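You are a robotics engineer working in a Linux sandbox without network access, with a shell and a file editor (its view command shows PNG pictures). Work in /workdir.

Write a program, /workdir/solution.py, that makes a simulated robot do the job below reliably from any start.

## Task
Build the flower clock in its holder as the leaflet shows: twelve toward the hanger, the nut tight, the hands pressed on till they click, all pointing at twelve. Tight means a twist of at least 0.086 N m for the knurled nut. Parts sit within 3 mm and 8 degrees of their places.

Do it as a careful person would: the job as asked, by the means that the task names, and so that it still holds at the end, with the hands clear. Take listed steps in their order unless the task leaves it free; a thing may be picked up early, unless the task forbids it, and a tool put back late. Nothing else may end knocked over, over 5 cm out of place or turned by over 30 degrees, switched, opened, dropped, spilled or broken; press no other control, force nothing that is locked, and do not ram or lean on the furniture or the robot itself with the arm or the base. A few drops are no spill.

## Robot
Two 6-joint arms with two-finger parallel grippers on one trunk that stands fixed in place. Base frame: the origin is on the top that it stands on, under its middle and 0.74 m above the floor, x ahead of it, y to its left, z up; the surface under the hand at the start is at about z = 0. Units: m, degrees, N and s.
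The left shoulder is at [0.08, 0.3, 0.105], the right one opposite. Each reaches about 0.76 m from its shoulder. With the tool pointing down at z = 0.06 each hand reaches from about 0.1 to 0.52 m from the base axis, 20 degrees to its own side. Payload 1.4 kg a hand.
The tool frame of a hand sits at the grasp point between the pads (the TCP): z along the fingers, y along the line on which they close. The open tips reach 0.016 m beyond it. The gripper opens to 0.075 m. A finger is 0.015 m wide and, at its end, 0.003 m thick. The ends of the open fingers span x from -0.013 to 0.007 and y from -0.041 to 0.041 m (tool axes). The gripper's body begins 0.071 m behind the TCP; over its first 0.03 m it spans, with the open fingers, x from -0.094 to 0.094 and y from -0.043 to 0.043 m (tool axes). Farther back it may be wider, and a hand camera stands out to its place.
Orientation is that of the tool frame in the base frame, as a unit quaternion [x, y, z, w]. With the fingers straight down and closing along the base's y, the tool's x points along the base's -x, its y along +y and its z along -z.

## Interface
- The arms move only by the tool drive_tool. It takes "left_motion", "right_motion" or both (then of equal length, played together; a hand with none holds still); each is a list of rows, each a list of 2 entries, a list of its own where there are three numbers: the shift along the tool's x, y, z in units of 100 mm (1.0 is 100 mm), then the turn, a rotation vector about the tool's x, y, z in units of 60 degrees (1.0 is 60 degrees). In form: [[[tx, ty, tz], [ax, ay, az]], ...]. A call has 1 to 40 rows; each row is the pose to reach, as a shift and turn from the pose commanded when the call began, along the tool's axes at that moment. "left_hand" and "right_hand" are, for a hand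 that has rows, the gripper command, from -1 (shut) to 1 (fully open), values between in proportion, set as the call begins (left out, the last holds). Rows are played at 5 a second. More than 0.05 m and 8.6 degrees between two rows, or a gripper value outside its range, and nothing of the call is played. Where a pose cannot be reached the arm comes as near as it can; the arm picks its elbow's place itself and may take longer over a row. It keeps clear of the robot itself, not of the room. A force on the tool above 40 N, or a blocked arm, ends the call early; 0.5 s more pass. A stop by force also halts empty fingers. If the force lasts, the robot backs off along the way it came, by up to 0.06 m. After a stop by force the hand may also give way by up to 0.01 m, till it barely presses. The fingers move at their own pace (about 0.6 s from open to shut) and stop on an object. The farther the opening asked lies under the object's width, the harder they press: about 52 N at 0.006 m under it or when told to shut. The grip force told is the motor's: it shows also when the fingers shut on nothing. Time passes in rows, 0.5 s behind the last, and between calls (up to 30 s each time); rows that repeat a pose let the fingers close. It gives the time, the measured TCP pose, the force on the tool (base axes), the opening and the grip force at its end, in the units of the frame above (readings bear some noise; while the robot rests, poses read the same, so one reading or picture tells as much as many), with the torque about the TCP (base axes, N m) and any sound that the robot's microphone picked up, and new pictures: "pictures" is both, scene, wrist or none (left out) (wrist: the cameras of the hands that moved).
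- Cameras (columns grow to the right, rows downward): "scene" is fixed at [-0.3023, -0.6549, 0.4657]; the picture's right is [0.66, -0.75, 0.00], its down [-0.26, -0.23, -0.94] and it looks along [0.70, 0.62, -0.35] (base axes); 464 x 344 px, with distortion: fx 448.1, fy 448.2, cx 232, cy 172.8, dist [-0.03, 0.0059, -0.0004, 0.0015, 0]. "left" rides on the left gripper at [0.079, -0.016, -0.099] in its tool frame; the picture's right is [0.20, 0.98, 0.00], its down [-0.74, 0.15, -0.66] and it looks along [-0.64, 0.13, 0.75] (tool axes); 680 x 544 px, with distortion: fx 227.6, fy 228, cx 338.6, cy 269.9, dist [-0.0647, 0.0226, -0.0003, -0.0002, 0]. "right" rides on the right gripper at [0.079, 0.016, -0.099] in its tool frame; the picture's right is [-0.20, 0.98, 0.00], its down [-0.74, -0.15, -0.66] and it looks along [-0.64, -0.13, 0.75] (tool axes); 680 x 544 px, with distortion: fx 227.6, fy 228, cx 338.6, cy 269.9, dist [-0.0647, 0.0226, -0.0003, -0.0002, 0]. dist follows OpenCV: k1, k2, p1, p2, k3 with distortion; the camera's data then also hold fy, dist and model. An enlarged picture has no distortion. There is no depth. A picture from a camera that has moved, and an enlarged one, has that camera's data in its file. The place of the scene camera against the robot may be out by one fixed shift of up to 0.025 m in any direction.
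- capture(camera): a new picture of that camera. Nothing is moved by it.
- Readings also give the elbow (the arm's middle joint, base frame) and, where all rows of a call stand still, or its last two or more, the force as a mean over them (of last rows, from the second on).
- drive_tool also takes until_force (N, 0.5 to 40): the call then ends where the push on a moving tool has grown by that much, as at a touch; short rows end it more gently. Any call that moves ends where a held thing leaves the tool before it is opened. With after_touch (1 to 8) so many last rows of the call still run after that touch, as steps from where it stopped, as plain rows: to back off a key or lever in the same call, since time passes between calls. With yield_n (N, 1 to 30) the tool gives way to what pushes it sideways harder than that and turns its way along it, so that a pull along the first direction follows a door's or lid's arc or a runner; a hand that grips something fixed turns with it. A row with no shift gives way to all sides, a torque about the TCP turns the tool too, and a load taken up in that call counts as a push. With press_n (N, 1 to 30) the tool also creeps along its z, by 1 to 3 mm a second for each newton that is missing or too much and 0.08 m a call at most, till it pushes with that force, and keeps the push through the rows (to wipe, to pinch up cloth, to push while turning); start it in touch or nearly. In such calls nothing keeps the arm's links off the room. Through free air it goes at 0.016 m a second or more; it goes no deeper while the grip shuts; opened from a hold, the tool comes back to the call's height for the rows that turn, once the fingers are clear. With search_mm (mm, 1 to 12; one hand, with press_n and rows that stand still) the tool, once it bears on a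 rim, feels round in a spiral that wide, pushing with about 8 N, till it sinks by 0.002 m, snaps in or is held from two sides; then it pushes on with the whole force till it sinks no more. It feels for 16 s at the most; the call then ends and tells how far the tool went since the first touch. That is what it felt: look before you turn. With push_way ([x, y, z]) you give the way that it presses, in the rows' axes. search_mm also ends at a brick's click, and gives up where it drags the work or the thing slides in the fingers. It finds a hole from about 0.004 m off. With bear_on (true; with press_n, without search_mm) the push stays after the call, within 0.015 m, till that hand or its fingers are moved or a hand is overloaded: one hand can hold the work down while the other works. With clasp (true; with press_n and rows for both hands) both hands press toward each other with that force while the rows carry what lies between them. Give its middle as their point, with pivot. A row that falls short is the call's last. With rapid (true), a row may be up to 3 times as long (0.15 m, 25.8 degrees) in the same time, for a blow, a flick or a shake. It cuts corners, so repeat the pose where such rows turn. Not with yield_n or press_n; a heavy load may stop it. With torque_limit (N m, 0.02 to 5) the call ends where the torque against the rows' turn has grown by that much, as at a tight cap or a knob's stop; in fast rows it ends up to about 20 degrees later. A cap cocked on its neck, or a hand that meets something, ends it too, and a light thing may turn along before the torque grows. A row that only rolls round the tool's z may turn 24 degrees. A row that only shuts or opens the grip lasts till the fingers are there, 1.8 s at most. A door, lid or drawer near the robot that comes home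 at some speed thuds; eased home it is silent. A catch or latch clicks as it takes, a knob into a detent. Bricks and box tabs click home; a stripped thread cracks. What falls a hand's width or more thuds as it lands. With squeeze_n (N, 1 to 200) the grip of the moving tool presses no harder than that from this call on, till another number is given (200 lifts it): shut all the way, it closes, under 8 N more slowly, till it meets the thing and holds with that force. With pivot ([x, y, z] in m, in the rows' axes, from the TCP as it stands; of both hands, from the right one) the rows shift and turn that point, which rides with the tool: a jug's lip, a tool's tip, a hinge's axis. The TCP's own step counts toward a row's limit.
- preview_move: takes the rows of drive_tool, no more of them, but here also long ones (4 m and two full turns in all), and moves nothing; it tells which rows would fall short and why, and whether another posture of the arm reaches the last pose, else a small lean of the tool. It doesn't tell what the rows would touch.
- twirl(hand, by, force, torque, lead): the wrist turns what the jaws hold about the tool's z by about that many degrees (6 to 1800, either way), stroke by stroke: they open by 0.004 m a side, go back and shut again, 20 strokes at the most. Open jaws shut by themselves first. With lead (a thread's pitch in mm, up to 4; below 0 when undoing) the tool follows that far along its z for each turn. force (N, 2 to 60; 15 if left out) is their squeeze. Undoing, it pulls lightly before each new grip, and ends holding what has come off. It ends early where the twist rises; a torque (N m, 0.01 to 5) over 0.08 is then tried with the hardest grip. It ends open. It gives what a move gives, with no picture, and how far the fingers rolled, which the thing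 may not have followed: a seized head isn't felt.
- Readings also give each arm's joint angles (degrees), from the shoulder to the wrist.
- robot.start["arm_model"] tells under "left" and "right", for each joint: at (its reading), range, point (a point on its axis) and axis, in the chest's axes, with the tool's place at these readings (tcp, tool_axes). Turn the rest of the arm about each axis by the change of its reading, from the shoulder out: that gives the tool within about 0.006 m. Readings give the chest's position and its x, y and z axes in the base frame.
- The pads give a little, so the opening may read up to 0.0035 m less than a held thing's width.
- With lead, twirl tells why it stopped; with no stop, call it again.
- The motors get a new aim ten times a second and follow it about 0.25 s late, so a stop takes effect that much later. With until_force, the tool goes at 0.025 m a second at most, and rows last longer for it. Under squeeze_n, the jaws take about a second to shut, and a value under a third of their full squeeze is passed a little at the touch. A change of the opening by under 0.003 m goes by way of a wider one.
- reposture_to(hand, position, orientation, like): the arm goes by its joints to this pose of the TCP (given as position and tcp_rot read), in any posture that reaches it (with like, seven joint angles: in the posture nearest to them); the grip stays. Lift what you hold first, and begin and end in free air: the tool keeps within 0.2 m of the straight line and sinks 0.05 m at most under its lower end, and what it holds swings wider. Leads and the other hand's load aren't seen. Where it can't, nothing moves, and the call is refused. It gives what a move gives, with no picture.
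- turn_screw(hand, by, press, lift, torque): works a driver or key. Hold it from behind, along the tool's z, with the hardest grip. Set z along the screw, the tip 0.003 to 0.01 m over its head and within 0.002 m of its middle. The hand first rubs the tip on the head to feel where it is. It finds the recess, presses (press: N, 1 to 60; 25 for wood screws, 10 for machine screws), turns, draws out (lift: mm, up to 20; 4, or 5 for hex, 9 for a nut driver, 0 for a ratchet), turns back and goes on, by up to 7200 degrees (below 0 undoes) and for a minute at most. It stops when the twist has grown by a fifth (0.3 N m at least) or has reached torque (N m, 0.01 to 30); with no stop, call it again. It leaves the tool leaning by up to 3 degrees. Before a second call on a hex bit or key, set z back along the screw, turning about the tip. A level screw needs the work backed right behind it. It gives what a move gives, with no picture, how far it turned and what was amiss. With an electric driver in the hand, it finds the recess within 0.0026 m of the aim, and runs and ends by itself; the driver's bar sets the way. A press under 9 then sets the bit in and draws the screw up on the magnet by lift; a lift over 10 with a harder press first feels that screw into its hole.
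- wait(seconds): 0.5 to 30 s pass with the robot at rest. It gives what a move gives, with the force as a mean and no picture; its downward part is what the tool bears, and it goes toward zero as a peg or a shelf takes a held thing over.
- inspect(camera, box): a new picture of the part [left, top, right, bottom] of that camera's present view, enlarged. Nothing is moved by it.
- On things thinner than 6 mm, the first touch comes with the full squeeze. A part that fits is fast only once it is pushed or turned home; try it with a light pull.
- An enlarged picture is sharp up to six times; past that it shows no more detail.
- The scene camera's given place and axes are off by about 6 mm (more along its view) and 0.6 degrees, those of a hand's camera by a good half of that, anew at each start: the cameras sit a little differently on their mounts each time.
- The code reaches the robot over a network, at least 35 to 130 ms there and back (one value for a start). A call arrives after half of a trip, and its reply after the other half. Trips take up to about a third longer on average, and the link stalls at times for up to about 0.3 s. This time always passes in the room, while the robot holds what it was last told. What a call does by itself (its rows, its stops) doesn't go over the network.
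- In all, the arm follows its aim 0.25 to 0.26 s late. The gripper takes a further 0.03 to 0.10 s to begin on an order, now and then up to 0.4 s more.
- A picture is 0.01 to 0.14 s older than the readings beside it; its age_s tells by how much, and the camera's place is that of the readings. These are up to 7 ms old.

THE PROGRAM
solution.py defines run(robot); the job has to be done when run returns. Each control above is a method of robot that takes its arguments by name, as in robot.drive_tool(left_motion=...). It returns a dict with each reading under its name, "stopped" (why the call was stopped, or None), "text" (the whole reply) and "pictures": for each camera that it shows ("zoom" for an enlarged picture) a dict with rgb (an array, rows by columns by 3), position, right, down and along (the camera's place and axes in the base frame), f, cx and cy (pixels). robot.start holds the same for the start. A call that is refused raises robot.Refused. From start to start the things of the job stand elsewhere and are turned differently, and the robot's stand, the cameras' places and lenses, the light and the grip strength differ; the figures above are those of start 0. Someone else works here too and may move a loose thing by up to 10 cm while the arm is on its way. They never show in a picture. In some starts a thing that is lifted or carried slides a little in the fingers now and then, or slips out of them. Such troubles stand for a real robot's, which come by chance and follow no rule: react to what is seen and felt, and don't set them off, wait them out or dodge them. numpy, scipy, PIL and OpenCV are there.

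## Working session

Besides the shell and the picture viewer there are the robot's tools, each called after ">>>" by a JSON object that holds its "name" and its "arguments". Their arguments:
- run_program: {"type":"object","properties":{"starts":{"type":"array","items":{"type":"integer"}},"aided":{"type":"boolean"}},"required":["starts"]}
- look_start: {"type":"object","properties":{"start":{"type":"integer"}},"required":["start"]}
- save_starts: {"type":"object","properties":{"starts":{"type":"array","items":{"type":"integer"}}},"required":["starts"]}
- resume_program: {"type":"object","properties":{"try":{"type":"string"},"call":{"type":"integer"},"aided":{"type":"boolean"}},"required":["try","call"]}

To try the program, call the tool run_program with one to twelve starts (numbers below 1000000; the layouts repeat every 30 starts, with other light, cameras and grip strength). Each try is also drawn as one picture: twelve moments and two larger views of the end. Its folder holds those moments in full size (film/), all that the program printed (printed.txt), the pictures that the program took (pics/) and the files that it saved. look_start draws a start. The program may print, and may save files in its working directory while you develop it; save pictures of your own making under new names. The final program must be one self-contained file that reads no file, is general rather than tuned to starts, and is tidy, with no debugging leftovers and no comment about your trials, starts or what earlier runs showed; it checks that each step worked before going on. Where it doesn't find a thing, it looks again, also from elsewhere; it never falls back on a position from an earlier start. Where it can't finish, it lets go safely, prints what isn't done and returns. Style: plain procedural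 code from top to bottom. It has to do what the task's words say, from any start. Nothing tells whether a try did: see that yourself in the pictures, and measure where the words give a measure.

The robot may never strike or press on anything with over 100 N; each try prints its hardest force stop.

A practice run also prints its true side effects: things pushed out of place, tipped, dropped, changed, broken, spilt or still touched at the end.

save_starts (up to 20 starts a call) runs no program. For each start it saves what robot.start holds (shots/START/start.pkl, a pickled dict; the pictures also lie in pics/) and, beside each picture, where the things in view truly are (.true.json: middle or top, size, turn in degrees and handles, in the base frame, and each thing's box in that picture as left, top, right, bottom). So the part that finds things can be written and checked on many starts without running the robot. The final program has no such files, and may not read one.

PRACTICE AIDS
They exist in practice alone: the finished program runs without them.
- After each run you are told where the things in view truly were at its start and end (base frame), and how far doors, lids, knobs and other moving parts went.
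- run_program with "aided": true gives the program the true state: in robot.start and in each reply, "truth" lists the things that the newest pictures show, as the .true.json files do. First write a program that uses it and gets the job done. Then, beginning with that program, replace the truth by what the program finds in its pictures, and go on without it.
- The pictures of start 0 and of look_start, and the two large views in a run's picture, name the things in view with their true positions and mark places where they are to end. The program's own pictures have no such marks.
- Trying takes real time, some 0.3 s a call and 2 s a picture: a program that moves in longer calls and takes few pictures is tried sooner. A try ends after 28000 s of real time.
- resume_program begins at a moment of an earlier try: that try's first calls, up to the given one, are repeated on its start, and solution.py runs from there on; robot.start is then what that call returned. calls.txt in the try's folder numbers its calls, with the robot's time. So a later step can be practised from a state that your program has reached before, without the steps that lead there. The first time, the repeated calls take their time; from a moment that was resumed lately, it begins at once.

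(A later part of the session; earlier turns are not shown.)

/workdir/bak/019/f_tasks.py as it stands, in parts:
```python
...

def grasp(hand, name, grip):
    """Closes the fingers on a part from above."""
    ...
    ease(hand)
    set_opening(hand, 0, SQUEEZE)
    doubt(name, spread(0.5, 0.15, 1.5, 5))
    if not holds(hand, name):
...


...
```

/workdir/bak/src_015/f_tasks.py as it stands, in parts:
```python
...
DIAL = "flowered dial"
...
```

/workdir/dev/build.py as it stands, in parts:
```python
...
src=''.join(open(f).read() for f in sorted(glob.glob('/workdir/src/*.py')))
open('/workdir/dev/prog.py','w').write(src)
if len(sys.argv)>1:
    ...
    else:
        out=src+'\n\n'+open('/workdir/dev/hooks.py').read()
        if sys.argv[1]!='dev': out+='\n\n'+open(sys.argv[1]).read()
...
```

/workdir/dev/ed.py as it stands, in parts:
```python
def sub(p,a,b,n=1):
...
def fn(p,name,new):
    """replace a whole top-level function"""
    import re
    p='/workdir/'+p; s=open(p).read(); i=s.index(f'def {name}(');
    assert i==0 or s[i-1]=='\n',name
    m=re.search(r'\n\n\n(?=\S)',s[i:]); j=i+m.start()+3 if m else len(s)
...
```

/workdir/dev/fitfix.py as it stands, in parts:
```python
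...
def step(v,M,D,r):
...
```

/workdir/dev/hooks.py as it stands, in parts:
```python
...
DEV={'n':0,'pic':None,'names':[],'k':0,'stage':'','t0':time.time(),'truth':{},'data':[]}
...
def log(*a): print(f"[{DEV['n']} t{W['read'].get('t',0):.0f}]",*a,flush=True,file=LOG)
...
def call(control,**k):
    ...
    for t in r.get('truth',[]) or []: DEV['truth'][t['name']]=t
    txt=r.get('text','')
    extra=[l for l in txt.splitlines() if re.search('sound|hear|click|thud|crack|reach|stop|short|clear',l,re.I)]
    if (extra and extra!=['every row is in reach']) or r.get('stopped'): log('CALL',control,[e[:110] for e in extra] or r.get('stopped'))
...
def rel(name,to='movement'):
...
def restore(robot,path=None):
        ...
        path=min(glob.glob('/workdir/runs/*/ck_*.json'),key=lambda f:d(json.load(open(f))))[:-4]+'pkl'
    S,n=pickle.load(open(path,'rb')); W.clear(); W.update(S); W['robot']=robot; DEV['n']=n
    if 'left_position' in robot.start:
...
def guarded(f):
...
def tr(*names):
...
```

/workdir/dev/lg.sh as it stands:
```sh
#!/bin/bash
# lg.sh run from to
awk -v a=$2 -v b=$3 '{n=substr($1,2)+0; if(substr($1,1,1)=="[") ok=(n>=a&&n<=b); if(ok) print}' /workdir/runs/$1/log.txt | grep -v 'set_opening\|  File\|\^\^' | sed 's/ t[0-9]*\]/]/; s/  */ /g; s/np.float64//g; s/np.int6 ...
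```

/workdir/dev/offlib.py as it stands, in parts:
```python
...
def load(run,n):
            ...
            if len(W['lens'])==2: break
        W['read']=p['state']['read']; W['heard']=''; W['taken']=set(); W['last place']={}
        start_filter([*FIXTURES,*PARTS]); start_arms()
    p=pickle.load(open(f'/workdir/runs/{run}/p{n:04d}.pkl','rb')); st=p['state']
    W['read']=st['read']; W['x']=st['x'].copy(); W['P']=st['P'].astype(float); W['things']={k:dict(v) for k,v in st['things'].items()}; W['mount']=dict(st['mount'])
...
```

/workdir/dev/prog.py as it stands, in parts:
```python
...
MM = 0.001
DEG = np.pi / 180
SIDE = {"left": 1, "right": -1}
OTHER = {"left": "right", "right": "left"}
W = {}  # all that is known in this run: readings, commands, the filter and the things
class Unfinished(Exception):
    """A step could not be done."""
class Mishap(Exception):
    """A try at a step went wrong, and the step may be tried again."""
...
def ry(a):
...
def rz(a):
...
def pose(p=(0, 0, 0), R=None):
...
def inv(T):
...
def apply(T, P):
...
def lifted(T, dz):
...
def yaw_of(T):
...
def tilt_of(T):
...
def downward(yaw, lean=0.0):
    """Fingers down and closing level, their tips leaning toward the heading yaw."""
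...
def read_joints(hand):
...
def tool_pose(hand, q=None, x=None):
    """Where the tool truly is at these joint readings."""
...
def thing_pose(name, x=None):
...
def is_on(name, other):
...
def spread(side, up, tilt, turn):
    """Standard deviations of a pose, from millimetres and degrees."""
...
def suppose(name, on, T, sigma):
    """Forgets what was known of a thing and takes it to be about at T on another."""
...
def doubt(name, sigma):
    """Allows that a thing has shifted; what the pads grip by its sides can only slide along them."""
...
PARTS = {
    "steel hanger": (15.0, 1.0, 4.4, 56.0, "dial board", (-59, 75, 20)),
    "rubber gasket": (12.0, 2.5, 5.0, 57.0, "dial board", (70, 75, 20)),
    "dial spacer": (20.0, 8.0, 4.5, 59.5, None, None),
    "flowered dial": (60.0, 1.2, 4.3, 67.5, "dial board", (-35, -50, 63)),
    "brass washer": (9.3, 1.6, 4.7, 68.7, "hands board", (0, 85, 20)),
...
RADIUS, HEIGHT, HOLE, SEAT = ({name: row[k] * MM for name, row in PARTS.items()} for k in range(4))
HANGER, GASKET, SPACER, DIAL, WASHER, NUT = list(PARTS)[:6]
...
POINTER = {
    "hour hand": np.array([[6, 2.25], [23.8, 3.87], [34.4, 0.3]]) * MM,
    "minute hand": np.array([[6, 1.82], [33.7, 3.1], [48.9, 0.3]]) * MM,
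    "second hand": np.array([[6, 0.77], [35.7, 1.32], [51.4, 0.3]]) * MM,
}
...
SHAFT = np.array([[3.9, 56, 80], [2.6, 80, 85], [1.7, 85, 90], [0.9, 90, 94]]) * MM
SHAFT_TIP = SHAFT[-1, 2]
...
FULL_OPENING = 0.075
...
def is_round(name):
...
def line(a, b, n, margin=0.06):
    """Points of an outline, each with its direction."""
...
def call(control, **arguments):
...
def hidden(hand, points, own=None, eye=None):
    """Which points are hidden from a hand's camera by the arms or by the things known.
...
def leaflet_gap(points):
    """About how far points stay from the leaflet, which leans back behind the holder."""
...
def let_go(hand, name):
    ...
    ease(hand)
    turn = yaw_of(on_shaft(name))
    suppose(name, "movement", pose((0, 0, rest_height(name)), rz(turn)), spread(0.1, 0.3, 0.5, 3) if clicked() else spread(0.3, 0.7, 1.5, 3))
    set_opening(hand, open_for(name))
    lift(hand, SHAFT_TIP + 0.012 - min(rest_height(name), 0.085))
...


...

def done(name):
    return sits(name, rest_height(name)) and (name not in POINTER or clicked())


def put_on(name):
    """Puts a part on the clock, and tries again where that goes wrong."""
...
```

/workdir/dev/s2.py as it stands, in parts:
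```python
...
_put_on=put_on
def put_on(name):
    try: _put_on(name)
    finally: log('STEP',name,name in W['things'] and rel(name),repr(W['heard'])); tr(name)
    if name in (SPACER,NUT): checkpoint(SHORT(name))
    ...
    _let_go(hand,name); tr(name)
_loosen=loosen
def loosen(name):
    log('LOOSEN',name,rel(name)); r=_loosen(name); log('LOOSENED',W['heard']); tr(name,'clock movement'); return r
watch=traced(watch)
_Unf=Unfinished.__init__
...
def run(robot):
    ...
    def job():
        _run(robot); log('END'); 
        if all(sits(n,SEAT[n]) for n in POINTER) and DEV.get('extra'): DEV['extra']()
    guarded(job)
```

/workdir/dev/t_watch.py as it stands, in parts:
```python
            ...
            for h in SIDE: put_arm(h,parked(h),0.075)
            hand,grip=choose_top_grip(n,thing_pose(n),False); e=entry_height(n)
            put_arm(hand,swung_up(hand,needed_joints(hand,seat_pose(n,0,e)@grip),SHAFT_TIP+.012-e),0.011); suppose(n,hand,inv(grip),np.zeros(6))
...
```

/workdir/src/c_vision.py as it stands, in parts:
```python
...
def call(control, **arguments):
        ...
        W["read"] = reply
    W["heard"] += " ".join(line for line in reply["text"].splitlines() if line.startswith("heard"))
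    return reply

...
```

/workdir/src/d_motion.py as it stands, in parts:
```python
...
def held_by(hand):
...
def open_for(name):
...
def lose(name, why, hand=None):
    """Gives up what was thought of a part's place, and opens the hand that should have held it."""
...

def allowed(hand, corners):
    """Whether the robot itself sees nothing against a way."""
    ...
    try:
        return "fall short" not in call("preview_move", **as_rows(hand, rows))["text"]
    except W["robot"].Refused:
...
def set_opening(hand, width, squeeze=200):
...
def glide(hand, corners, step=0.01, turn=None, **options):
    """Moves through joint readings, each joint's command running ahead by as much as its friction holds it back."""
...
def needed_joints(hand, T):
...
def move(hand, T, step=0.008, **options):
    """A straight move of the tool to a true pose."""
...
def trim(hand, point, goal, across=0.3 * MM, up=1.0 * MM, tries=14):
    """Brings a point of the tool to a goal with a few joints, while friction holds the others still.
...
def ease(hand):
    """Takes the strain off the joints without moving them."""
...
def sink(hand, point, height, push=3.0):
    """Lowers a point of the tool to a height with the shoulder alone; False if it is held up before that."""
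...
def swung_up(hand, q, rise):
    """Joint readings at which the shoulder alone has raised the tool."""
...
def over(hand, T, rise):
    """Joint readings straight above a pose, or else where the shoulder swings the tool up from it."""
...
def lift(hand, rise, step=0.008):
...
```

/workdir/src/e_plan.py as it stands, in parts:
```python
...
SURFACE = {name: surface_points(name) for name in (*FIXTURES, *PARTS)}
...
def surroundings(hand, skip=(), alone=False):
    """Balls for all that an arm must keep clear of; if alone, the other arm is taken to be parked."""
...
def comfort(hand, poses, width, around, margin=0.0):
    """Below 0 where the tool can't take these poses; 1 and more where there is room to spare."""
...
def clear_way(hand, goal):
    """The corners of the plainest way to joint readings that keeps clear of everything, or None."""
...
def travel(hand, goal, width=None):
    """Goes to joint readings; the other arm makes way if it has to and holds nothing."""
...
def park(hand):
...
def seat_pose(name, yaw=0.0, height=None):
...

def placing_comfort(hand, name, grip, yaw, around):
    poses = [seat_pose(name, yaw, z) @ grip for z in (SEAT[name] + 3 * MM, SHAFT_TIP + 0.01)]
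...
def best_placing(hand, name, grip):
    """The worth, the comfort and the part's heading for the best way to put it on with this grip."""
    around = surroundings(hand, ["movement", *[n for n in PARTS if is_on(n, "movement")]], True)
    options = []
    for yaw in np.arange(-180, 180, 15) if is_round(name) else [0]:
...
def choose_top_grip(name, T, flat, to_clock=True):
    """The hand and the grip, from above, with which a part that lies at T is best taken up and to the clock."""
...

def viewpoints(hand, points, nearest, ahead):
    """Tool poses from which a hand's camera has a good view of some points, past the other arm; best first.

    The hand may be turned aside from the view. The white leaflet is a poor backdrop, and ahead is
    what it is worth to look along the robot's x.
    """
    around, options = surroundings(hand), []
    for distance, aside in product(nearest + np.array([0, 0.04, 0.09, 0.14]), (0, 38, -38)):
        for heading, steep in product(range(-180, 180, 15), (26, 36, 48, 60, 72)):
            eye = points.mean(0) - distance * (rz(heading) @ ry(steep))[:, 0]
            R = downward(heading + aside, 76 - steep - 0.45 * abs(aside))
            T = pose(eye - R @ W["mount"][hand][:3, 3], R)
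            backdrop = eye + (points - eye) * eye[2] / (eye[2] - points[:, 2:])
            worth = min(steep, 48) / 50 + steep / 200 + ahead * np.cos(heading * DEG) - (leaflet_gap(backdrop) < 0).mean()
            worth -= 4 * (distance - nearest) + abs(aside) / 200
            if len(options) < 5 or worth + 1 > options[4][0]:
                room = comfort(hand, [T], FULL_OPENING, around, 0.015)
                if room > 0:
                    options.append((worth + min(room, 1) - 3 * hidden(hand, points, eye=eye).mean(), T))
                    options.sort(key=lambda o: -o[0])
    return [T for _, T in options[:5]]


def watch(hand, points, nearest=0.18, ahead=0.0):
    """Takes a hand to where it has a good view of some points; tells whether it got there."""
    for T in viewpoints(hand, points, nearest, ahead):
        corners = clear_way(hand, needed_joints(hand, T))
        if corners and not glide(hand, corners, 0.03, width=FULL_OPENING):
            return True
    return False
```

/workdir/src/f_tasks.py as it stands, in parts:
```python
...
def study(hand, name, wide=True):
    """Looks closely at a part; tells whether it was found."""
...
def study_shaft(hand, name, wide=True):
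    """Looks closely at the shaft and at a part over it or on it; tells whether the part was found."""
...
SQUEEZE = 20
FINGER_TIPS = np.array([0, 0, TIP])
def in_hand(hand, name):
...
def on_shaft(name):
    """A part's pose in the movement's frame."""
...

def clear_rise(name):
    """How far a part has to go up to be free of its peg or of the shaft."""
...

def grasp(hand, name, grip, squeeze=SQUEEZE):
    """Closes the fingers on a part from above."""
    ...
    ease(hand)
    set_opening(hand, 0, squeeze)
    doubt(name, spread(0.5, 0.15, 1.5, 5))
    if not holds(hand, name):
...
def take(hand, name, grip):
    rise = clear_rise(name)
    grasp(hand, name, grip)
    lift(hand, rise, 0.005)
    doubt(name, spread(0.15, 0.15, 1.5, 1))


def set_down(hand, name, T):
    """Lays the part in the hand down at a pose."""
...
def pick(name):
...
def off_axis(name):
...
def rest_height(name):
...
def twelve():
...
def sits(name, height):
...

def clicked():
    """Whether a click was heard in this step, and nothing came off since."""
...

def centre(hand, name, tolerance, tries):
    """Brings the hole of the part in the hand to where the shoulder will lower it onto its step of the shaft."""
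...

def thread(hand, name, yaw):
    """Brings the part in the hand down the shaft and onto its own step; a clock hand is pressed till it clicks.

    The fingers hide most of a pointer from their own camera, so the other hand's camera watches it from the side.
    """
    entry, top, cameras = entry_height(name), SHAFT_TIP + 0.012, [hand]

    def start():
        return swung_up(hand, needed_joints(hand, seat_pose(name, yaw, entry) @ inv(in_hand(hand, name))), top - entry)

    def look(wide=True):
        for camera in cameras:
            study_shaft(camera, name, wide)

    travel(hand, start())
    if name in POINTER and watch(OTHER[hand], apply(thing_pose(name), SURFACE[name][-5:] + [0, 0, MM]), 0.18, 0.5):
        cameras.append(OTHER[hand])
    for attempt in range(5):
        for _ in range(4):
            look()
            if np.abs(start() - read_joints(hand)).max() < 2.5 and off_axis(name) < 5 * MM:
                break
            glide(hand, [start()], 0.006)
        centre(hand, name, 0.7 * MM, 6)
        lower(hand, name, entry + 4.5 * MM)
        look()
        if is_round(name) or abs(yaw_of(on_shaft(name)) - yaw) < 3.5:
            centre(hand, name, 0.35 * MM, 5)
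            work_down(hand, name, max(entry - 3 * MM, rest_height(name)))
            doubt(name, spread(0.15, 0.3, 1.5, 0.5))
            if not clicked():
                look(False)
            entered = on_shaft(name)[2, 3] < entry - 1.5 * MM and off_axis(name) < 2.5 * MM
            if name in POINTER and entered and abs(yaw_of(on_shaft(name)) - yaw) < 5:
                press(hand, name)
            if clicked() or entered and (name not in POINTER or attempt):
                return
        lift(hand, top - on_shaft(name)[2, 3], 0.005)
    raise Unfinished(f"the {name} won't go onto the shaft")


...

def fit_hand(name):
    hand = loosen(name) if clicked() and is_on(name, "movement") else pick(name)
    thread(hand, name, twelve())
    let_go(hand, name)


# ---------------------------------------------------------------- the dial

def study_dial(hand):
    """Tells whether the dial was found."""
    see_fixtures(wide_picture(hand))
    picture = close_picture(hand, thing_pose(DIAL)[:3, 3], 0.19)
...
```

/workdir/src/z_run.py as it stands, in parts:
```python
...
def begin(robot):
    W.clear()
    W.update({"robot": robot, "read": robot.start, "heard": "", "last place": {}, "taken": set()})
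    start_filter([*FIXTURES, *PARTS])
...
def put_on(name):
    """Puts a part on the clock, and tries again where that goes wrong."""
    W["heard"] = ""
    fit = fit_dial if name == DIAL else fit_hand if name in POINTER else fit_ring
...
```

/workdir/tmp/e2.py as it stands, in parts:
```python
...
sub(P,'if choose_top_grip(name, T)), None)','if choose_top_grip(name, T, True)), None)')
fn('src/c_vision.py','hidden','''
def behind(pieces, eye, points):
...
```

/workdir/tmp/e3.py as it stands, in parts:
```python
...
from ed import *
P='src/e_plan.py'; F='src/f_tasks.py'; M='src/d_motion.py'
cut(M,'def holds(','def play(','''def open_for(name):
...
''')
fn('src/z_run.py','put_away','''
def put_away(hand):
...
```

```bash
cd /workdir; mkdir -p bak/020 && cp src/*.py bak/020/; cat > tmp/e.py <<'E'
import sys; sys.path.insert(0,'/workdir/dev')
from ed import *
D='src/d_motion.py'; P='src/e_plan.py'; F='src/f_tasks.py'; Z='src/z_run.py'
sub(D,'def allowed(hand, corners):','def allowed(hand, corners, objection="fall short"):')
sub(D,'return "fall short" not in call(','return objection not in call(')
fn(P,'viewpoints','''def viewpoints(hand, points, nearest, ahead):
    """Tool poses from which a hand's camera has a good view of some points, past the other arm; best first.

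    The hand may be turned aside from the view. The white leaflet is a poor backdrop, and ahead is
    what it is worth to look along the robot's x.
    """
    around, options = surroundings(hand), []
    other = np.vstack([apply(lifted(tool_pose(OTHER[hand]), -drop), GRIPPER_AXIS) for drop in np.linspace(0, WORKING_DEPTH, 3)])
    for distance, aside in product(nearest + np.array([0, 0.03, 0.06, 0.1, 0.14]), (0, 38, -38)):
        for heading, steep in product(range(-180, 180, 15), (26, 36, 48, 60, 72)):
            eye = points.mean(0) - distance * (rz(heading) @ ry(steep))[:, 0]
            R = downward(heading + aside, 76 - steep - 0.45 * abs(aside))
            T = pose(eye - R @ W["mount"][hand][:3, 3], R)
            backdrop = eye + (points - eye) * eye[2] / (eye[2] - points[:, 2:])
            worth = min(steep, 48) / 50 + steep / 200 + ahead * np.cos(heading * DEG) - (leaflet_gap(backdrop) < 0).mean()
            worth -= 4 * (distance - nearest) + abs(aside) / 200
            apart = np.linalg.norm(apply(T, GRIPPER_AXIS)[:, None] - other, axis=2).min() > GRIPPERS_APART
            if apart and (len(options) < 5 or worth + 1 > options[4][0]):
                room = comfort(hand, [T], FULL_OPENING, around, 0.015)
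                if room > 0:
                    options.append((worth + min(room, 1) - 3 * hidden(hand, points, eye=eye).mean(), T))
                    options.sort(key=lambda o: -o[0])
    return [T for _, T in options[:5]]
''')
sub(P,'def viewpoints(','''# ---------------------------------------------------------------- watching with the other hand

GRIPPER_AXIS = np.linspace([-0.02, 0, -0.07], [-0.02, 0, -0.15], 5)
GRIPPERS_APART = 0.195  # the robot refuses to bring the two axes much nearer
WORKING_DEPTH = 0.045  # how far the watched hand must be free to go down


def viewpoints(''')
fn(P,'watch','''def watch(hand, points, nearest=0.18, ahead=0.0):
    """Takes a hand to where it has a good view of some points and leaves the other one free; tells whether it got there."""
    other = OTHER[hand]
    for T in viewpoints(hand, points, nearest, ahead):
        corners = clear_way(hand, needed_joints(hand, T))
        if corners and not glide(hand, corners, 0.03, width=FULL_OPENING):
            if not held_by(other) or allowed(other, [swung_up(other, read_joints(other), -WORKING_DEPTH)], "the other arm"):
                return True
    park(hand)
    return False
''')
sub(F,'''    grasp(hand, name, grip)
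    lift(hand, rise, 0.005)
''','''    grasp(hand, name, grip)
    if name in POINTER and clicked():
        let_go(hand, name)
        raise Mishap(f"the {name} has clicked on as it was gripped")
    lift(hand, rise, 0.005)
''')
sub(F,'def grasp(hand, name, grip, squeeze=SQUEEZE):','def grasp(hand, name, grip):')
sub(F,'''    set_opening(hand, 0, squeeze)
    doubt(name, spread(0.5''','''    set_opening(hand, 0, SQUEEZE)
    doubt(name, spread(0.5''')
fn(F,'thread','''def thread(hand, name, yaw):
    """Brings the part in the hand down the shaft and onto its own step.

    The fingers hide most of a pointer from their own camera, so the other hand's camera watches it from the side.
    """
    entry, top, cameras = entry_height(name), SHAFT_TIP + 0.012, [hand]

    def start():
        if placing_comfort(hand, name, inv(in_hand(hand, name)), yaw, around_clock(hand)) < -0.6:
            put_away(hand)
            raise Mishap(f"the {name} has slid too far in the fingers")
        return swung_up(hand, needed_joints(hand, seat_pose(name, yaw, entry) @ inv(in_hand(hand, name))), top - entry)

    def look(wide=True):
        for camera in cameras:
            study_shaft(camera, name, wide)

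    travel(hand, start())
    for attempt in range(5):
        for _ in range(4):
            look()
            if np.abs(start() - read_joints(hand)).max() < 2.5 and off_axis(name) < 5 * MM:
                break
            glide(hand, [start()], 0.006)
        if name in POINTER and attempt % 2 == 0:
            pointer = apply(thing_pose(name), SURFACE[name][-5:] + [0, 0, MM])
            cameras = [hand] + [OTHER[hand]] * watch(OTHER[hand], pointer, 0.18, 0.5)
            look()
        centre(hand, name, 0.7 * MM, 6)
        lower(hand, name, entry + 4.5 * MM)
        look()
        if is_round(name) or abs(yaw_of(on_shaft(name)) - yaw) < 3.5:
            centre(hand, name, 0.35 * MM, 5)
            work_down(hand, name, max(entry - 3 * MM, rest_height(name)))
            doubt(name, spread(0.15, 0.3, 1.5, 0.5))
            if clicked():
                return
            ease(hand)
            look(False)
            if on_shaft(name)[2, 3] < entry - 1.5 * MM and off_axis(name) < 3 * MM:
                return
        lift(hand, top - on_shaft(name)[2, 3], 0.005)
    raise Unfinished(f"the {name} won't go onto the shaft")
''')
fn(F,'press','''def press(hand, point, height, pushes):
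    """Presses a point of the tool down, harder and harder, till a click is heard."""
    for push in pushes:
        if not clicked():
            sink(hand, point, seat_pose(NUT, 0, height - 4 * MM)[2, 3], push)
''')
fn(F,'loosen','''def push_home(name):
    """Presses a clock hand that lies on its step home with the finger tips on its hub."""
    choice = choose_top_grip(name, thing_pose(name), False)
    if choice is None:
        raise Unfinished(f"there is no way to press the {name}")
    hand, grip = choice
    top, corner = SEAT[name] + HEIGHT[name], FINGER_TIPS - [np.sign(grip[2, 0]) * 4 * MM, 0, 0]
    park(OTHER[hand])
    travel(hand, over(hand, thing_pose(name) @ grip, clear_rise(name) + 0.005), open_for(name))
    study(hand, name)
    move(hand, lifted(thing_pose(name) @ grip, HEIGHT[name] + 5 * MM), 0.005)
    study(hand, name, False)
    trim(hand, corner, seat_pose(name, 0, top + 5 * MM)[:3, 3], 0.7 * MM, 1.5 * MM, 8)
    set_opening(hand, 2 * step_of(name)[0] + 1.5 * MM)
    press(hand, corner, top, (1.5, 3, 5, 8))
    ease(hand)
    lift(hand, SHAFT_TIP + 0.012 - top)
    set_opening(hand, open_for(name))
    suppose(name, "movement", pose((0, 0, SEAT[name]), rz(yaw_of(on_shaft(name)))), spread(0.1, 0.7, 0.5, 3))
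    if not study(hand, name):
        lose(name, "is not on its seat")
    if on_shaft(name)[2, 3] < SEAT[name] + 0.6 * MM and not W["heard"].endswith("pop"):
        W["heard"] += "snap"
''')
fn(F,'fit_hand','''def fit_hand(name):
    """Puts a clock hand on and presses it, first in the grip and then, if no click was heard, with the finger tips."""
    if not sits(name, SEAT[name]):
        hand = pick(name)
        thread(hand, name, twelve())
        if abs(yaw_of(on_shaft(name)) - twelve()) < 5:
            press(hand, in_hand(hand, name)[:3, 3], SEAT[name], (1.5, 3))
        let_go(hand, name)
    if sits(name, SEAT[name]) and not clicked():
        push_home(name)
''')
fn(F,'entry_height','''def step_of(name):
    """The radius, the foot and the top of the step of the shaft on which a part sits."""
    return SHAFT[1 + list(POINTER).index(name) if name in POINTER else 0]


def entry_height(name):
    return step_of(name)[2]
''')
sub(P,'''    around = surroundings(hand, ["movement", *[n for n in PARTS if is_on(n, "movement")]], True)
    options = []''','''    around, options = around_clock(hand), []''')
sub(P,'def placing_comfort(','''def around_clock(hand):
    return surroundings(hand, ["movement", *[name for name in PARTS if is_on(name, "movement")]], True)


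def placing_comfort(''')
E
python3 tmp/e.py && python3 dev/build.py final && cd dev && (python3 t_watch.py 0 1 2 3 4 5 6 7 8 9 > ../tmp/w1.txt 2>&1 & python3 t_watch.py 10 11 12 13 14 15 16 17 18 19 > ../tmp/w2.txt 2>&1; wait; cat ../tmp/w1.txt ../tmp/w2.txt)
```

```text
built 2270 lines
0 [355. -10.] D hid1 d0.18 hd-90/-90 st48 | r10 n5 hid0 d0.32 hd-60 st36 | r10 n5 hid0 d0.32 hd-60 st36 | r10 n5 hid0 d0.32 hd-75 st26 19s
1 [355. -10.] D hid1 d0.18 hd-90/-90 st48 | r10 n5 hid0 d0.32 hd-60 st36 | r10 n5 hid0 d0.32 hd-60 st36 | r10 n5 hid0 d0.32 hd-75 st26 7s
2 [355.  40.] D hid1 d0.18 hd-90/-90 st48 | r15 n5 hid0 d0.28 hd-75 st36 | r15 n5 hid0 d0.28 hd-75 st36 | r15 n5 hid0 d0.28 hd-75 st36 10s
3 [355.  90.] D hid1 d0.18 hd-90/-90 st48 | r25 n5 hid0 d0.28 hd-75 st36 | r25 n5 hid0 d0.28 hd-75 st36 | r25 n5 hid0 d0.28 hd-75 st36 8s
4 [355. -10.] D hid1 d0.18 hd-90/-90 st48 | r10 n5 hid0 d0.32 hd-60 st36 | r10 n5 hid0 d0.32 hd-60 st36 | r10 n5 hid0 d0.32 hd-75 st26 10s
5 [355. 190.] D hid0 d0.18 hd135/97 st72 | l10 n5 hid0 d0.32 hd75 st26 | l15 n5 hid0 d0.32 hd75 st26 | l40 n5 hid0 d0.28 hd75 st26 21s
6 [305.  40.] D hid0 d0.18 hd-60/-60 st60 | r10 n5 hid0 d0.32 hd-60 st36 | r10 n5 hid0 d0.32 hd-60 st36 | r10 n5 hid0 d0.28 hd-90 st36 17s
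7 [355. -10.] D hid1 d0.18 hd-90/-90 st48 | r10 n5 hid0 d0.32 hd-60 st36 | r10 n5 hid0 d0.32 hd-60 st36 | r10 n5 hid0 d0.32 hd-75 st26 8s
8 [305.  40.] D hid1 d0.18 hd-90/-90 st48 | r10 n5 hid0 d0.32 hd-60 st36 | r10 n5 hid0 d0.32 hd-60 st36 | r10 n5 hid0 d0.28 hd-90 st36 16s
9 [355. 190.] D hid1 d0.18 hd-75/-75 st48 | l15 n5 hid0 d0.32 hd75 st26 | l35 n5 hid0 d0.24 hd75 st26 | r45 n5 hid0 d0.24 hd-75 st36 8s
10 [305.  40.] D hid1 d0.18 hd-60/-60 st60 | r10 n5 hid0 d0.32 hd-60 st36 | r10 n5 hid0 d0.32 hd-60 st36 | r10 n5 hid0 d0.28 hd-90 st36 18s
11 [355.  90.] D hid1 d0.18 hd-90/-90 st48 | r25 n5 hid0 d0.28 hd-75 st36 | r25 n5 hid0 d0.28 hd-75 st36 | r25 n5 hid0 d0.28 hd-75 st36 9s
12 [305. -10.] D hid1 d0.18 hd-90/-90 st48 | r10 n5 hid0 d0.32 hd-60 st36 | r10 n5 hid0 d0.32 hd-60 st36 | r10 n5 hid0 d0.28 hd-90 st36 8s
13 [305.  40.] D hid0 d0.18 hd-90/-90 st48 | r10 n5 hid0 d0.32 hd-60 st36 | r10 n5 hid0 d0.32 hd-60 st36 | r10 n5 hid0 d0.28 hd-90 st36 7s
14 [355.  90.] D hid1 d0.18 hd-90/-90 st48 | r25 n5 hid0 d0.28 hd-75 st36 | r25 n5 hid0 d0.28 hd-75 st36 | r25 n5 hid0 d0.28 hd-75 st36 8s
15 [305. -60.] D hid1 d0.18 hd-90/-90 st48 | r10 n5 hid0 d0.32 hd-60 st36 | r10 n5 hid0 d0.32 hd-60 st36 | r10 n5 hid0 d0.28 hd-90 st36 8s
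16 [305.  90.] D hid2 d0.18 hd-90/-90 st48 | l10 n5 hid0 d0.32 hd60 st36 | r20 n5 hid0 d0.28 hd-75 st36 | r20 n5 hid0 d0.28 hd-75 st36 22s
17 [355.  90.] D hid1 d0.18 hd120/82 st72 | r25 n5 hid0 d0.28 hd-75 st36 | r25 n5 hid0 d0.28 hd-75 st36 | r25 n5 hid0 d0.28 hd-75 st36 16s
18 [355.  90.] D hid1 d0.18 hd-90/-90 st48 | r25 n5 hid0 d0.28 hd-75 st36 | r25 n5 hid0 d0.28 hd-75 st36 | r25 n5 hid0 d0.28 hd-75 st36 11s
19 [305.  40.] D hid0 d0.18 hd-90/-90 st48 | r10 n5 hid0 d0.32 hd-60 st36 | r10 n5 hid0 d0.32 hd-60 st36 | r10 n5 hid0 d0.28 hd-90 st36 9s
```

```bash
cd /workdir; cat > tmp/e.py <<'E'
import sys,re; sys.path.insert(0,'/workdir/dev')
from ed import *
C='src/c_vision.py'; D='src/d_motion.py'; P='src/e_plan.py'; F='src/f_tasks.py'; Z='src/z_run.py'
sub(C,'''    W["heard"] += " ".join(line for line in reply["text"].splitlines() if line.startswith("heard"))
''','''    for sound in re.findall(r"snap|pop", " ".join(re.findall(r"^heard.*", reply["text"], re.M))):
        W["clicked"] = sound == "snap"
''')
s=open(F).read()
a=s.index('def clicked():'); b=s.index('def centre(')
s=s[:a]+s[b:]
s=s.replace('clicked()','W["clicked"]')
s=re.sub(r'seat_pose\((?:name|NUT|DIAL), 0, ([^\[\]]*(?:\[[A-Za-z]+\][^\[\]]*)*)\)\[:3, 3\]',r'on_axis(\1)',s)
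s=re.sub(r'seat_pose\((?:name|NUT|DIAL), 0, ([^\[\]]*(?:\[[A-Za-z]+\][^\[\]]*)*)\)\[2, 3\]',r'on_axis(\1)[2]',s)
s=s.replace('''def clear_rise(name):''','''def on_axis(height):
    """The point at a height on the shaft's axis."""
    return apply(thing_pose("movement"), np.array([0, 0, height]))


def clear_rise(name):''')
s=s.replace('''    park(OTHER[hand])
    travel(hand, over(hand, thing_pose(name) @ grip, clear_rise(name) + 0.005), open_for(name))''','''    W["clicked"] = None
    park(OTHER[hand])
    travel(hand, over(hand, thing_pose(name) @ grip, clear_rise(name) + 0.005), open_for(name))''')
s=s.replace('''    if on_shaft(name)[2, 3] < SEAT[name] + 0.6 * MM and not W["heard"].endswith("pop"):
        W["heard"] += "snap"
''','''    if W["clicked"] is None:  # a click that falls between two calls isn't heard
        W["clicked"] = on_shaft(name)[2, 3] < SEAT[name] + MM
''')
open(F,'w').write(s)
sub(Z,'"heard": "", ','"clicked": None, ')
sub(Z,'clicked()','W["clicked"]')
sub(Z,'W["heard"] = ""','W["clicked"] = None')
E
python3 tmp/e.py; head -30 src/a_geom.py; grep -n 'seat_pose\|on_axis' src/f_tasks.py | cut -c1-170; grep -n 'heard\|clicked' src/*.py | cut -c1-150
```

```text
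"""Builds the flower clock: hanger, gasket, spacer, dial, washer, nut, then the three hands.

The arms are soft and their readings are off by millimetres, so all fits are steered by the hand
cameras.  Outlines of known shapes are matched in the pictures, and a Kalman filter keeps the arms'
errors and the poses of all things.  Lengths are in metres and joint angles in degrees.
"""
from itertools import product

import cv2
import numpy as np
from scipy.spatial import ConvexHull
from scipy.spatial.transform import Rotation

MM = 0.001
DEG = np.pi / 180
SIDE = {"left": 1, "right": -1}
OTHER = {"left": "right", "right": "left"}

W = {}  # all that is known in this run: readings, commands, the filter and the things


class Unfinished(Exception):
    """A step could not be done."""


class Mishap(Exception):
    """A try at a step went wrong, and the step may be tried again."""


# ---------------------------------------------------------------- poses
50:    pins += [("movement", on_axis(rest_height(name)))] * (name in W["taken"])
91:    middle = (on_axis(0.08) + apply(thing_pose(name), SURFACE[name].mean(0))) / 2
114:def on_axis(height):
226:    goal = on_axis(entry_height(name)) + fall / fall[2] * (on_shaft(name)[2, 3] - entry_height(name))
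231:    return sink(hand, in_hand(hand, name)[:3, 3], on_axis(height)[2], push)
253:        return swung_up(hand, needed_joints(hand, seat_pose(name, yaw, entry) @ inv(in_hand(hand, name))), top - entry)
291:            sink(hand, point, on_axis(height - 4 * MM)[2], push)
310:        move(hand, seat_pose(name, yaw, SEAT[name] + 5 * MM) @ inv(in_hand(hand, name)), 0.004)
329:    trim(hand, corner, on_axis(top + 5 * MM), 0.7 * MM, 1.5 * MM, 8)
402:        return pose(on_axis(height) - R @ in_hand(hand, DIAL)[:3, 3], R)
406:        see(close_picture(hand, on_axis(0.075), 0.1), "movement")
418:            trim(hand, in_hand(hand, DIAL)[:3, 3], on_axis(SHAFT_TIP + 0.008), 0.7 * MM, 4 * MM)
506:        sink(hand, FINGER_TIPS, on_axis(top - 2 * MM)[2], 1.5)
519:    picture = close_picture(hand, on_axis(0.08), 0.09)
530:    trim(hand, FINGER_TIPS, on_axis(height + 2.5 * MM), 1.2 * MM, 1.5 * MM, 5)
src/c_vision.py:8:    for sound in re.findall(r"snap|pop", " ".join(re.findall(r"^heard.*", reply["text"], re.M))):
src/c_vision.py:9:        W["clicked"] = sound == "snap"
src/f_tasks.py:151:    if name in POINTER and W["clicked"]:
src/f_tasks.py:153:        raise Mishap(f"the {name} has clicked on as it was gripped")
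src/f_tasks.py:237:        if lower(hand, name, height, push) or W["clicked"] or on_shaft(name)[2, 3] < entry_height(name) - 2 * MM or not size:
src/f_tasks.py:277:            if W["clicked"]:
src/f_tasks.py:288:    """Presses a point of the tool down, harder and harder, till a click is heard."""
src/f_tasks.py:290:        if not W["clicked"]:
src/f_tasks.py:298:    suppose(name, "movement", pose((0, 0, rest_height(name)), rz(turn)), spread(0.1, 0.3, 0.5, 3) if W["clicked"] else spread(0.3, 
src/f_tasks.py:323:    W["clicked"] = None
src/f_tasks.py:338:    if W["clicked"] is None:  # a click that falls between two calls isn't heard
src/f_tasks.py:339:        W["clicked"] = on_shaft(name)[2, 3] < SEAT[name] + MM
src/f_tasks.py:343:    """Puts a clock hand on and presses it, first in the grip and then, if no click was heard, with the finger tips."""
src/f_tasks.py:350:    if sits(name, SEAT[name]) and not W["clicked"]:
src/z_run.py:7:    W.update({"robot": robot, "read": robot.start, "clicked": None, "last place": {}, "taken": set()})
src/z_run.py:14:    return sits(name, rest_height(name)) and (name not in POINTER or W["clicked"])
src/z_run.py:19:    W["clicked"] = None
```

```bash
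cd /workdir; cat > tmp/e.py <<'E'
import sys,re; sys.path.insert(0,'/workdir/dev')
from ed import *
C='src/c_vision.py'; D='src/d_motion.py'; P='src/e_plan.py'; F='src/f_tasks.py'; Z='src/z_run.py'
sub('src/a_geom.py','from itertools import product\n','import re\nfrom itertools import product\n')
fn(F,'sits','''def sits(name, allowed_turn=5.0):
    """Whether a part is seen to lie on its seat; a clock hand has to agree with both the hanger and the dial."""
    if not is_on(name, "movement"):
        return False
    T = on_shaft(name)
    lines = (0, 2 * twelve()) if name in POINTER else (0,) if name == HANGER else ()
    straight = all(abs(yaw_of(T) - line) < allowed_turn for line in lines)
    return straight and off_axis(name) < 2.5 * MM and abs(T[2, 3] - rest_height(name)) < 2 * MM and tilt_of(T) < 5
''')
sub(F,'''    if not sits(name, SEAT[name]):
        hand = pick(name)''','''    if W["clicked"]:
        raise Unfinished(f"the {name} has clicked on askew")
    if not sits(name):
        hand = pick(name)''')
sub(F,'if sits(name, SEAT[name]) and not W["clicked"]:','if sits(name) and not W["clicked"]:')
sub(F,'''    turn = yaw_of(on_shaft(name))
    suppose(name, "movement", pose((0, 0, rest_height(name)), rz(turn)), spread(0.1, 0.3, 0.5, 3) if W["clicked"] else spread(0.3, 0.7, 1.5, 3))
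''','''    leeway = spread(0.1, 0.3, 0.5, 3) if W["clicked"] else spread(0.3, 0.7, 1.5, 3)
    suppose(name, "movement", pose((0, 0, rest_height(name)), rz(yaw_of(on_shaft(name)))), leeway)
'''.replace('leeway','unsure'))
fn(Z,'done','''def done(name):
    return W["clicked"] and sits(name, 8) if name in POINTER else sits(name)
''')
H='dev/hooks.py'
sub(H,"    txt=r.get('text','')\n","    txt=r.get('text',''); W['heard']=W.get('heard','')+''.join(l[6:] for l in txt.splitlines() if l.startswith('heard'))\n")
sub(H,"W['robot']=robot; DEV['n']=n","W['robot']=robot; DEV['n']=n; W.setdefault('clicked',None)")
s=open('dev/s2.py').read()
a=s.index('_loosen=loosen'); b=s.index('watch=traced')
s=s[:a]+'''_push_home=push_home
def push_home(name):
    log('PUSH_HOME',name,rel(name)); tr(name); _push_home(name); log('PUSHED',W['heard'],W['clicked'],rel(name)); tr(name)
'''+s[b:]
s=s.replace("    try: _put_on(name)\n","    W['heard']=''\n    try: _put_on(name)\n")
s=s.replace("if all(sits(n,SEAT[n]) for n in POINTER) and DEV.get('extra'): DEV['extra']()","tr(*POINTER,DIAL,HANGER)\n        if all(sits(n,8) for n in POINTER) and W['clicked']: print('ALL SIT',[DEV['truth'][n]['yaw']+90 for n in (DIAL,*POINTER)])")
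open('dev/s2.py','w').write(s)
open('dev/s3.py','w').write(s+'''
_press=press
def press(hand,point,height,pushes):
    if len(pushes)>2 or not DEV.get('tips'): _press(hand,point,height,pushes)
def run(robot):
    DEV['keep']=True; DEV['tips']=True; restore(robot)
    def job():
        for n in POINTER: put_on(n)
        for h in SIDE: park(h)
    guarded(job)
''')
E
python3 tmp/e.py; python3 dev/build.py dev/s3.py; python3 dev/lint.py dev/prog.py | head; grep -n "SHORT\b.*:" dev/hooks.py | head -2
```

```text
built 2276 lines
unused local k in genexpr
unused local radius in disc_corners
unused local low in disc_corners
unused local high in disc_corners
unused local at in disc_corners
unused local width in finger_corners
unused local low in flanks
unused local high in flanks
unused local n in flanks
unused local hand in finger_outline
37:        DEV['names'].append(f"{SHORT(name)}{'+' if ok else '-'}"+'/'.join(f'{s*100:.0f}' for s in (sh if len(sh)<5 else sh[:3]+[max(sh[3:])]))); DEV['drawn'].append(name)
40:def SHORT(n): return {'dial board':'dB','hands board':'hB','holder':'H','movement':'M'}.get(n) or (n.split()[0 if n in POINTER else 1][:4])
```

>>> {"name": "resume_program", "arguments": {"try": "019_start72", "call": 498, "aided": true}}

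```text
start 72: the program ran to its end; ended at 1173 s after 334 calls; force stops 0; side effects: none; picture: runs/020_start72/film.png
truly, at the start (base frame, m): steel hanger middle [0.254, 0.373, 0.021], turned -98.0 degrees; rubber gasket middle [0.364, 0.358, 0.021], turned -98.0 degrees; dial spacer middle [0.192, -0.085, 0.004], turned 141.0 degrees; flowered dial middle [0.243, 0.248, 0.064], turned -98.0 degrees; brass washer middle [0.317, -0.233, 0.021], turned -84.0 degrees; knurled nut middle [0.257, -0.239, 0.024], turned -84.0 degrees; hour hand middle [0.291, -0.291, 0.023], turned -84.0 degrees; minute hand middle [0.304, -0.35, 0.023], turned -84.0 degrees; second hand middle [0.312, -0.409, 0.023], turned -84.0 degrees; hands board middle [0.326, -0.317, 0.012], turned -84.0 degrees; dial board middle [0.285, 0.293, 0.034], turned -98.0 degrees; clock leaflet middle [0.569, 0.048, 0.133], turned -96.0 degrees; clock movement middle [0.305, -0.01, 0.067], turned -90.0 degrees; clock holder middle [0.305, -0.01, 0.024], turned -90.0 degrees; cork block middle [0.565, 0.61, 0.018], turned -102.0 degrees; cd spindle middle [0.575, -0.63, 0.043], turned 90.0 degrees
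truly, at the end (base frame, m): flowered dial middle [0.305, -0.01, 0.068], turned -93.0 degrees; brass washer middle [0.305, -0.01, 0.07], turned -90.0 degrees; knurled nut middle [0.304, -0.01, 0.074], turned -66.0 degrees; hour hand middle [0.318, -0.01, 0.082], turned -88.0 degrees; minute hand middle [0.325, -0.01, 0.088], turned -89.0 degrees; second hand middle [0.326, -0.01, 0.093], turned -89.0 degrees; hands board middle [0.325, -0.317, 0.012], turned -84.0 degrees; dial board middle [0.285, 0.294, 0.034], turned -98.0 degrees; cork block middle [0.565, 0.61, 0.018], turned -102.0 degrees; cd spindle middle [0.575, -0.63, 0.043], turned 90.0 degrees
```

```bash
cd /workdir; cat runs/020_start72/printed.txt; dev/lg.sh 020_start72 520 900 150 | grep -v ' pic \|study_shaft R\|study R\|study L\| lift ' | sed 's/inhand.*//' | head -120
```

```text
[521] travel R -> hour xyz[ -1.55 0.36 105.35] yaw1.2 tilt2.9 
[527] watch L -> True hour xyz[ -1.6 0.28 106.42] yaw0.9 tilt2.7 
[531] study_shaft L hour hand -> True hour xyz[ -2.21 0.42 106.12] yaw-0.4 tilt3.1 
[537] trim R -> False miss[-1.09 -0.62 -0.1 ] hour xyz[ -1.14 -0.74 106.02] yaw-0.5 tilt3.2 
[540] sink R -> True dz-0.2 lag[-0. 0.89 0.02 -0.07 0.1 -0.06] hour xyz[-1.41 -0.86 89.29] yaw-0.5 tilt1.1 
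[544] study_shaft L hour hand -> True hour xyz[-1.65 -0.62 89.98] yaw0.9 tilt0.8 
[546] trim R -> True miss[-0.28 0.07 0.16] hour xyz[-0.14 0.22 90.14] yaw0.9 tilt1.0 
[550] CALL drive_tool ['heard: snap']
[550] sink R -> True dz-1.8 lag[-0.04 0.89 0.11 -0.06 0.06 -0.02] hour xyz[-0.48 0.27 80.2 ] yaw0.9 tilt1.6 
[553] move R -> miss[-0.68 -0.61 -0.89] rot[-0. -0. 0.] 
[555] let_go R hour hand -> xyz[ 0. 0. 79.99] yaw1.3 tilt0.1 
[555] TRUTH hour hand: c[318. -10. 82.] z[0.08, 0.085] yaw-89.0 tilt0 
[555] STEP hour hand xyz[ 0. 0. 79.99] yaw1.3 tilt0.1 ' snap'
[555] TRUTH hour hand: c[318. -10. 82.] z[0.08, 0.085] yaw-89.0 tilt0 
[555] choose_top_grip minute hand -> R lean10 yaw0 
[558] travel L -> 
[564] travel R -> 
[567] move R -> miss[-2.07 1.13 -2.02] rot[-0.15 0.35 0.36] 
[570] move R -> miss[-0.28 -0.6 -0.55] rot[-0.05 0.28 -0.07] 
[574] trim R -> True miss[ 0.11 -0.4 0.57] 
[578] move R -> miss[-2.52 0.35 -1.1 ] rot[-0.12 0.46 0.14] minu xyz[ -22.04 -343.68 38.5 ] yaw6.2 tilt0.7 
[581] travel R -> minu xyz[ -2.43 3.21 105.99] yaw1.3 tilt2.3 
[587] watch L -> True minu xyz[ -2.28 3.78 107.41] yaw1.3 tilt2.3 
[591] study_shaft L minute hand -> True minu xyz[ -2.62 3.93 107.82] yaw1.4 tilt2.4 
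[593] trim R -> True miss[-0.46 0.3 0.34] minu xyz[ -0.55 0.15 108.16] yaw1.3 tilt2.3 
[597] sink R -> True dz-0.4 lag[ 0.02 1.1 -0.06 0. 0.14 -0.05] minu xyz[-0.77 0.16 94.07] yaw1.3 tilt1.0 
[601] study_shaft L minute hand -> True minu xyz[-0.98 0.43 93.34] yaw0.6 tilt1.4 
[604] trim R -> True miss[-0.24 -0.22 0.19] minu xyz[-0.17 -0.14 93.53] yaw0.6 tilt1.8 
[607] sink R -> True dz-0.5 lag[ 0.1 0.91 0.04 -0. 0.08 0.01] minu xyz[ 0.2 -0.49 86.45] yaw0.5 tilt2.2 
[610] study_shaft L minute hand -> True minu xyz[-0.26 -0.25 86.06] yaw1.3 tilt2.7 
[613] move R -> miss[-0.64 -0.77 0.71] rot[-0. -0. 0.] 
[615] let_go R minute hand -> xyz[ 0.04 0.14 86.73] yaw-1.5 tilt5.6 
[615] TRUTH minute hand: c[325. -10. 87.] z[0.082, 0.092] yaw-92.0 tilt6 
[615] choose_top_grip minute hand -> R lean15 yaw0 
[618] travel L -> 
[621] travel R -> 
[624] move R -> miss[-0.38 0.5 -3.16] rot[0.34 0.47 0.29] 
[627] move R -> miss[-0.93 -0.22 -4.17] rot[ 0.6 0.31 -0.4 ] 
[636] trim R -> False miss[-0.1 -0.37 -0.61] 
[640] move R -> miss[-1.09 -0.77 -0.27] rot[0.35 0.1 0.09] minu xyz[ -1.19 -1.23 106.49] yaw0.7 tilt5.4 
[643] travel R -> minu xyz[ -0.99 -0.93 104.91] yaw1.0 tilt2.1 
[649] watch L -> True minu xyz[ 0.71 -1.7 103.95] yaw0.6 tilt2.5 
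[653] study_shaft L minute hand -> True minu xyz[ 0.1 -1.54 104.27] yaw0.7 tilt2.6 
[656] trim R -> True miss[-0.13 -0.2 -0.22] minu xyz[ -0.14 -0.25 104.06] yaw0.7 tilt2.8 
[658] sink R -> True dz0.4 lag[0.07 0.88 0.03 0.01 0. 0.16] minu xyz[ 0.42 -0.6 94.89] yaw0.8 tilt1.4 
[662] study_shaft L minute hand -> True minu xyz[ 0.11 -0.25 94.51] yaw0.5 tilt1.6 
[662] trim R -> True miss[ 0.03 -0.34 0. ] minu xyz[ 0.11 -0.25 94.51] yaw0.5 tilt1.6 
[667] sink R -> True dz-0.7 lag[ 0.05 1.39 -0.29 0.17 0.03 -0.08] minu xyz[-0.11 -0.94 86.33] yaw0.4 tilt0.5 
[670] study_shaft L minute hand -> True minu xyz[ 0.64 -0.87 86.67] yaw0.5 tilt0.7 
[673] move R -> miss[-0.62 -1.08 -0.39] rot[ 0.11 -0. -0.01] 
[675] let_go R minute hand -> xyz[ 0.09 -0.09 86.75] yaw-2.2 tilt5.4 
[675] TRUTH minute hand: c[325. -11. 87.] z[0.082, 0.092] yaw-93.0 tilt6 
[675] choose_top_grip minute hand -> R lean10 yaw0 
[678] travel L -> 
[681] travel R -> 
[684] move R -> miss[-0.57 1.71 0.67] rot[-0.04 -0.09 -0.23] 
[687] move R -> miss[-0.15 -0.2 -5.23] rot[ 0.65 0.53 -0.15] 
[690] trim R -> True miss[-0.22 0.24 -0.5 ] 
[694] move R -> miss[-0.37 -0.78 -1.15] rot[ 0.34 0.21 -0.01] minu xyz[ -1.03 0.07 106.69] yaw-1.7 tilt5.9 
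[697] travel R -> minu xyz[ -0.12 -1.58 103.25] yaw1.5 tilt1.8 
[703] watch L -> True minu xyz[ 0.37 -2.71 101.97] yaw1.5 tilt2.0 
[707] study_shaft L minute hand -> True minu xyz[ 0.53 -2.65 101.95] yaw1.5 tilt2.3 
[709] trim R -> True miss[-0.16 0.51 -0.23] minu xyz[ -0.13 0.54 101.72] yaw1.6 tilt3.0 
[711] sink R -> True dz-2.3 lag[ 0.11 0.85 0.02 -0.01 -0. 0.02] minu xyz[ 0.53 -0. 92.16] yaw1.5 tilt1.7 
[715] study_shaft L minute hand -> True minu xyz[ 2.19 0.91 91.12] yaw-2.3 tilt2.1 
[716] move R -> miss[-0.81 -1.05 -2.43] rot[ 0.34 0.22 -0.02] minu xyz[ 1.32 -0.27 103.55] yaw-2.3 tilt2.1 
[720] study_shaft L minute hand -> True minu xyz[ 1.05 -0.36 104.6 ] yaw-2.6 tilt2.2 
[725] study_shaft L minute hand -> True minu xyz[ -1.92 -2.39 103.2 ] yaw5.2 tilt4.5 
[730] study_shaft L minute hand -> True minu xyz[ -1.94 1.07 105.79] yaw1.6 tilt2.3 
[732] trim R -> True miss[-0.7 -0.01 0.49] minu xyz[ -0.72 -0.06 106.28] yaw1.5 tilt2.1 
[736] sink R -> True dz-0.0 lag[ 0. 1.1 -0.03 -0.13 0.17 -0.14] minu xyz[-1.45 -0.17 94.46] yaw1.4 tilt0.1 
[740] study_shaft L minute hand -> True minu xyz[-1.16 -0.37 94.11] yaw0.3 tilt1.1 
[741] trim R -> True miss[-0.08 0.26 -0.22] minu xyz[-0. 0.35 93.89] yaw0.3 tilt0.8 
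[743] CALL drive_tool ['heard: snap']
[743] sink R -> True dz-1.0 lag[ 0.05 0.98 -0.13 0.1 0.15 0.08] minu xyz[-0.25 0.11 86.01] yaw0.3 tilt1.9 
[746] move R -> miss[0.1 0.3 0.42] rot[ 0.11 -0. -0.01] 
[748] let_go R minute hand -> xyz[ 0.02 -0.03 85.23] yaw1.6 tilt0.1 
[748] TRUTH minute hand: c[325. -10. 88.] z[0.085, 0.09] yaw-89.0 tilt0 
[748] STEP minute hand xyz[ 0.02 -0.03 85.23] yaw1.6 tilt0.1 ' snap'
[748] TRUTH minute hand: c[325. -10. 88.] z[0.085, 0.09] yaw-89.0 tilt0 
[748] choose_top_grip second hand -> R lean10 yaw0 
[751] travel L -> 
[757] travel R -> 
[760] move R -> miss[-0.02 0.45 -2.45] rot[-0.43 0.59 -0.13] 
[763] move R -> miss[ 0.44 -0.11 -0.3 ] rot[-0.12 -0.11 0.12] 
[767] trim R -> True miss[ 0.39 0.15 -0.05] 
[771] move R -> miss[-0.99 0.59 0.26] rot[-0.01 0.24 0. ] seco xyz[ -11.5 -402.51 40.31] yaw5.8 tilt0.1 
[774] travel R -> seco xyz[ -2.64 0.63 106.13] yaw1.7 tilt1.6 
[780] watch L -> True seco xyz[ -1.87 -0.21 106.9 ] yaw1.3 tilt1.7 
[784] study_shaft L second hand -> True seco xyz[ -1.71 0.2 107.23] yaw2.1 tilt1.9 
[785] trim R -> True miss[-0.56 0.35 0.49] seco xyz[ -0.62 0.26 107.72] yaw2.2 tilt2.2 
[787] sink R -> True dz-0.7 lag[ 0.07 0.89 -0.06 0.01 0.09 0.06] seco xyz[-0.47 -0.07 97.76] yaw2.2 tilt1.0 
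[791] study_shaft L second hand -> True seco xyz[-0.84 -0.1 97.61] yaw1.5 tilt0.9 
[795] trim R -> True miss[0.03 0.28 0.09] seco xyz[ 0.08 0.33 97.7 ] yaw1.4 tilt0.9 
[798] sink R -> True dz0.1 lag[-0.03 1.08 -0.17 0.13 -0.12 0.02] seco xyz[ 0.13 -0.01 91.09] yaw1.4 tilt1.3 
[801] study_shaft L second hand -> True seco xyz[ 0.14 0.12 91.38] yaw1.4 tilt1.5 
[804] move R -> miss[0.47 0.27 0.08] rot[-0.22 -0.23 0.13] 
[806] let_go R second hand -> xyz[ 0.16 -0.01 90.87] yaw1.5 tilt1.0 
[806] TRUTH second hand: c[326. -10. 94.] z[0.091, 0.097] yaw-89.0 tilt0 
[806] PUSH_HOME second hand xyz[ 0.16 -0.01 90.87] yaw1.5 tilt1.0
[806] TRUTH second hand: c[326. -10. 94.] z[0.091, 0.097] yaw-89.0 tilt0 
[806] choose_top_grip second hand -> R lean10 yaw0 
[809] travel L -> 
[812] travel R -> 
[815] move R -> miss[ 0.68 0.11 -2.67] rot[0.34 0.39 0.15] 
[818] trim R -> True miss[ 0.22 0.26 -0.34] 
[820] CALL drive_tool ['heard: snap']
[821] sink R -> False dz6.5 lag[ 0.05 1.9 -0.09 0.06 0.19 0.13] 
[823] move R -> miss[-0.69 -1.08 -1.95] rot[ 0.22 0.24 -0.02] 
[826] PUSHED snap True xyz[ 0. -0.03 90.27] yaw1.2 tilt0.1
[826] TRUTH second hand: c[326. -10. 93.] z[0.09, 0.096] yaw-89.0 tilt0 
[826] STEP second hand xyz[ 0. -0.03 90.27] yaw1.2 tilt0.1 ' snap'
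[826] TRUTH second hand: c[326. -10. 93.] z[0.09, 0.096] yaw-89.0 tilt0 
[832] travel R -> 
```

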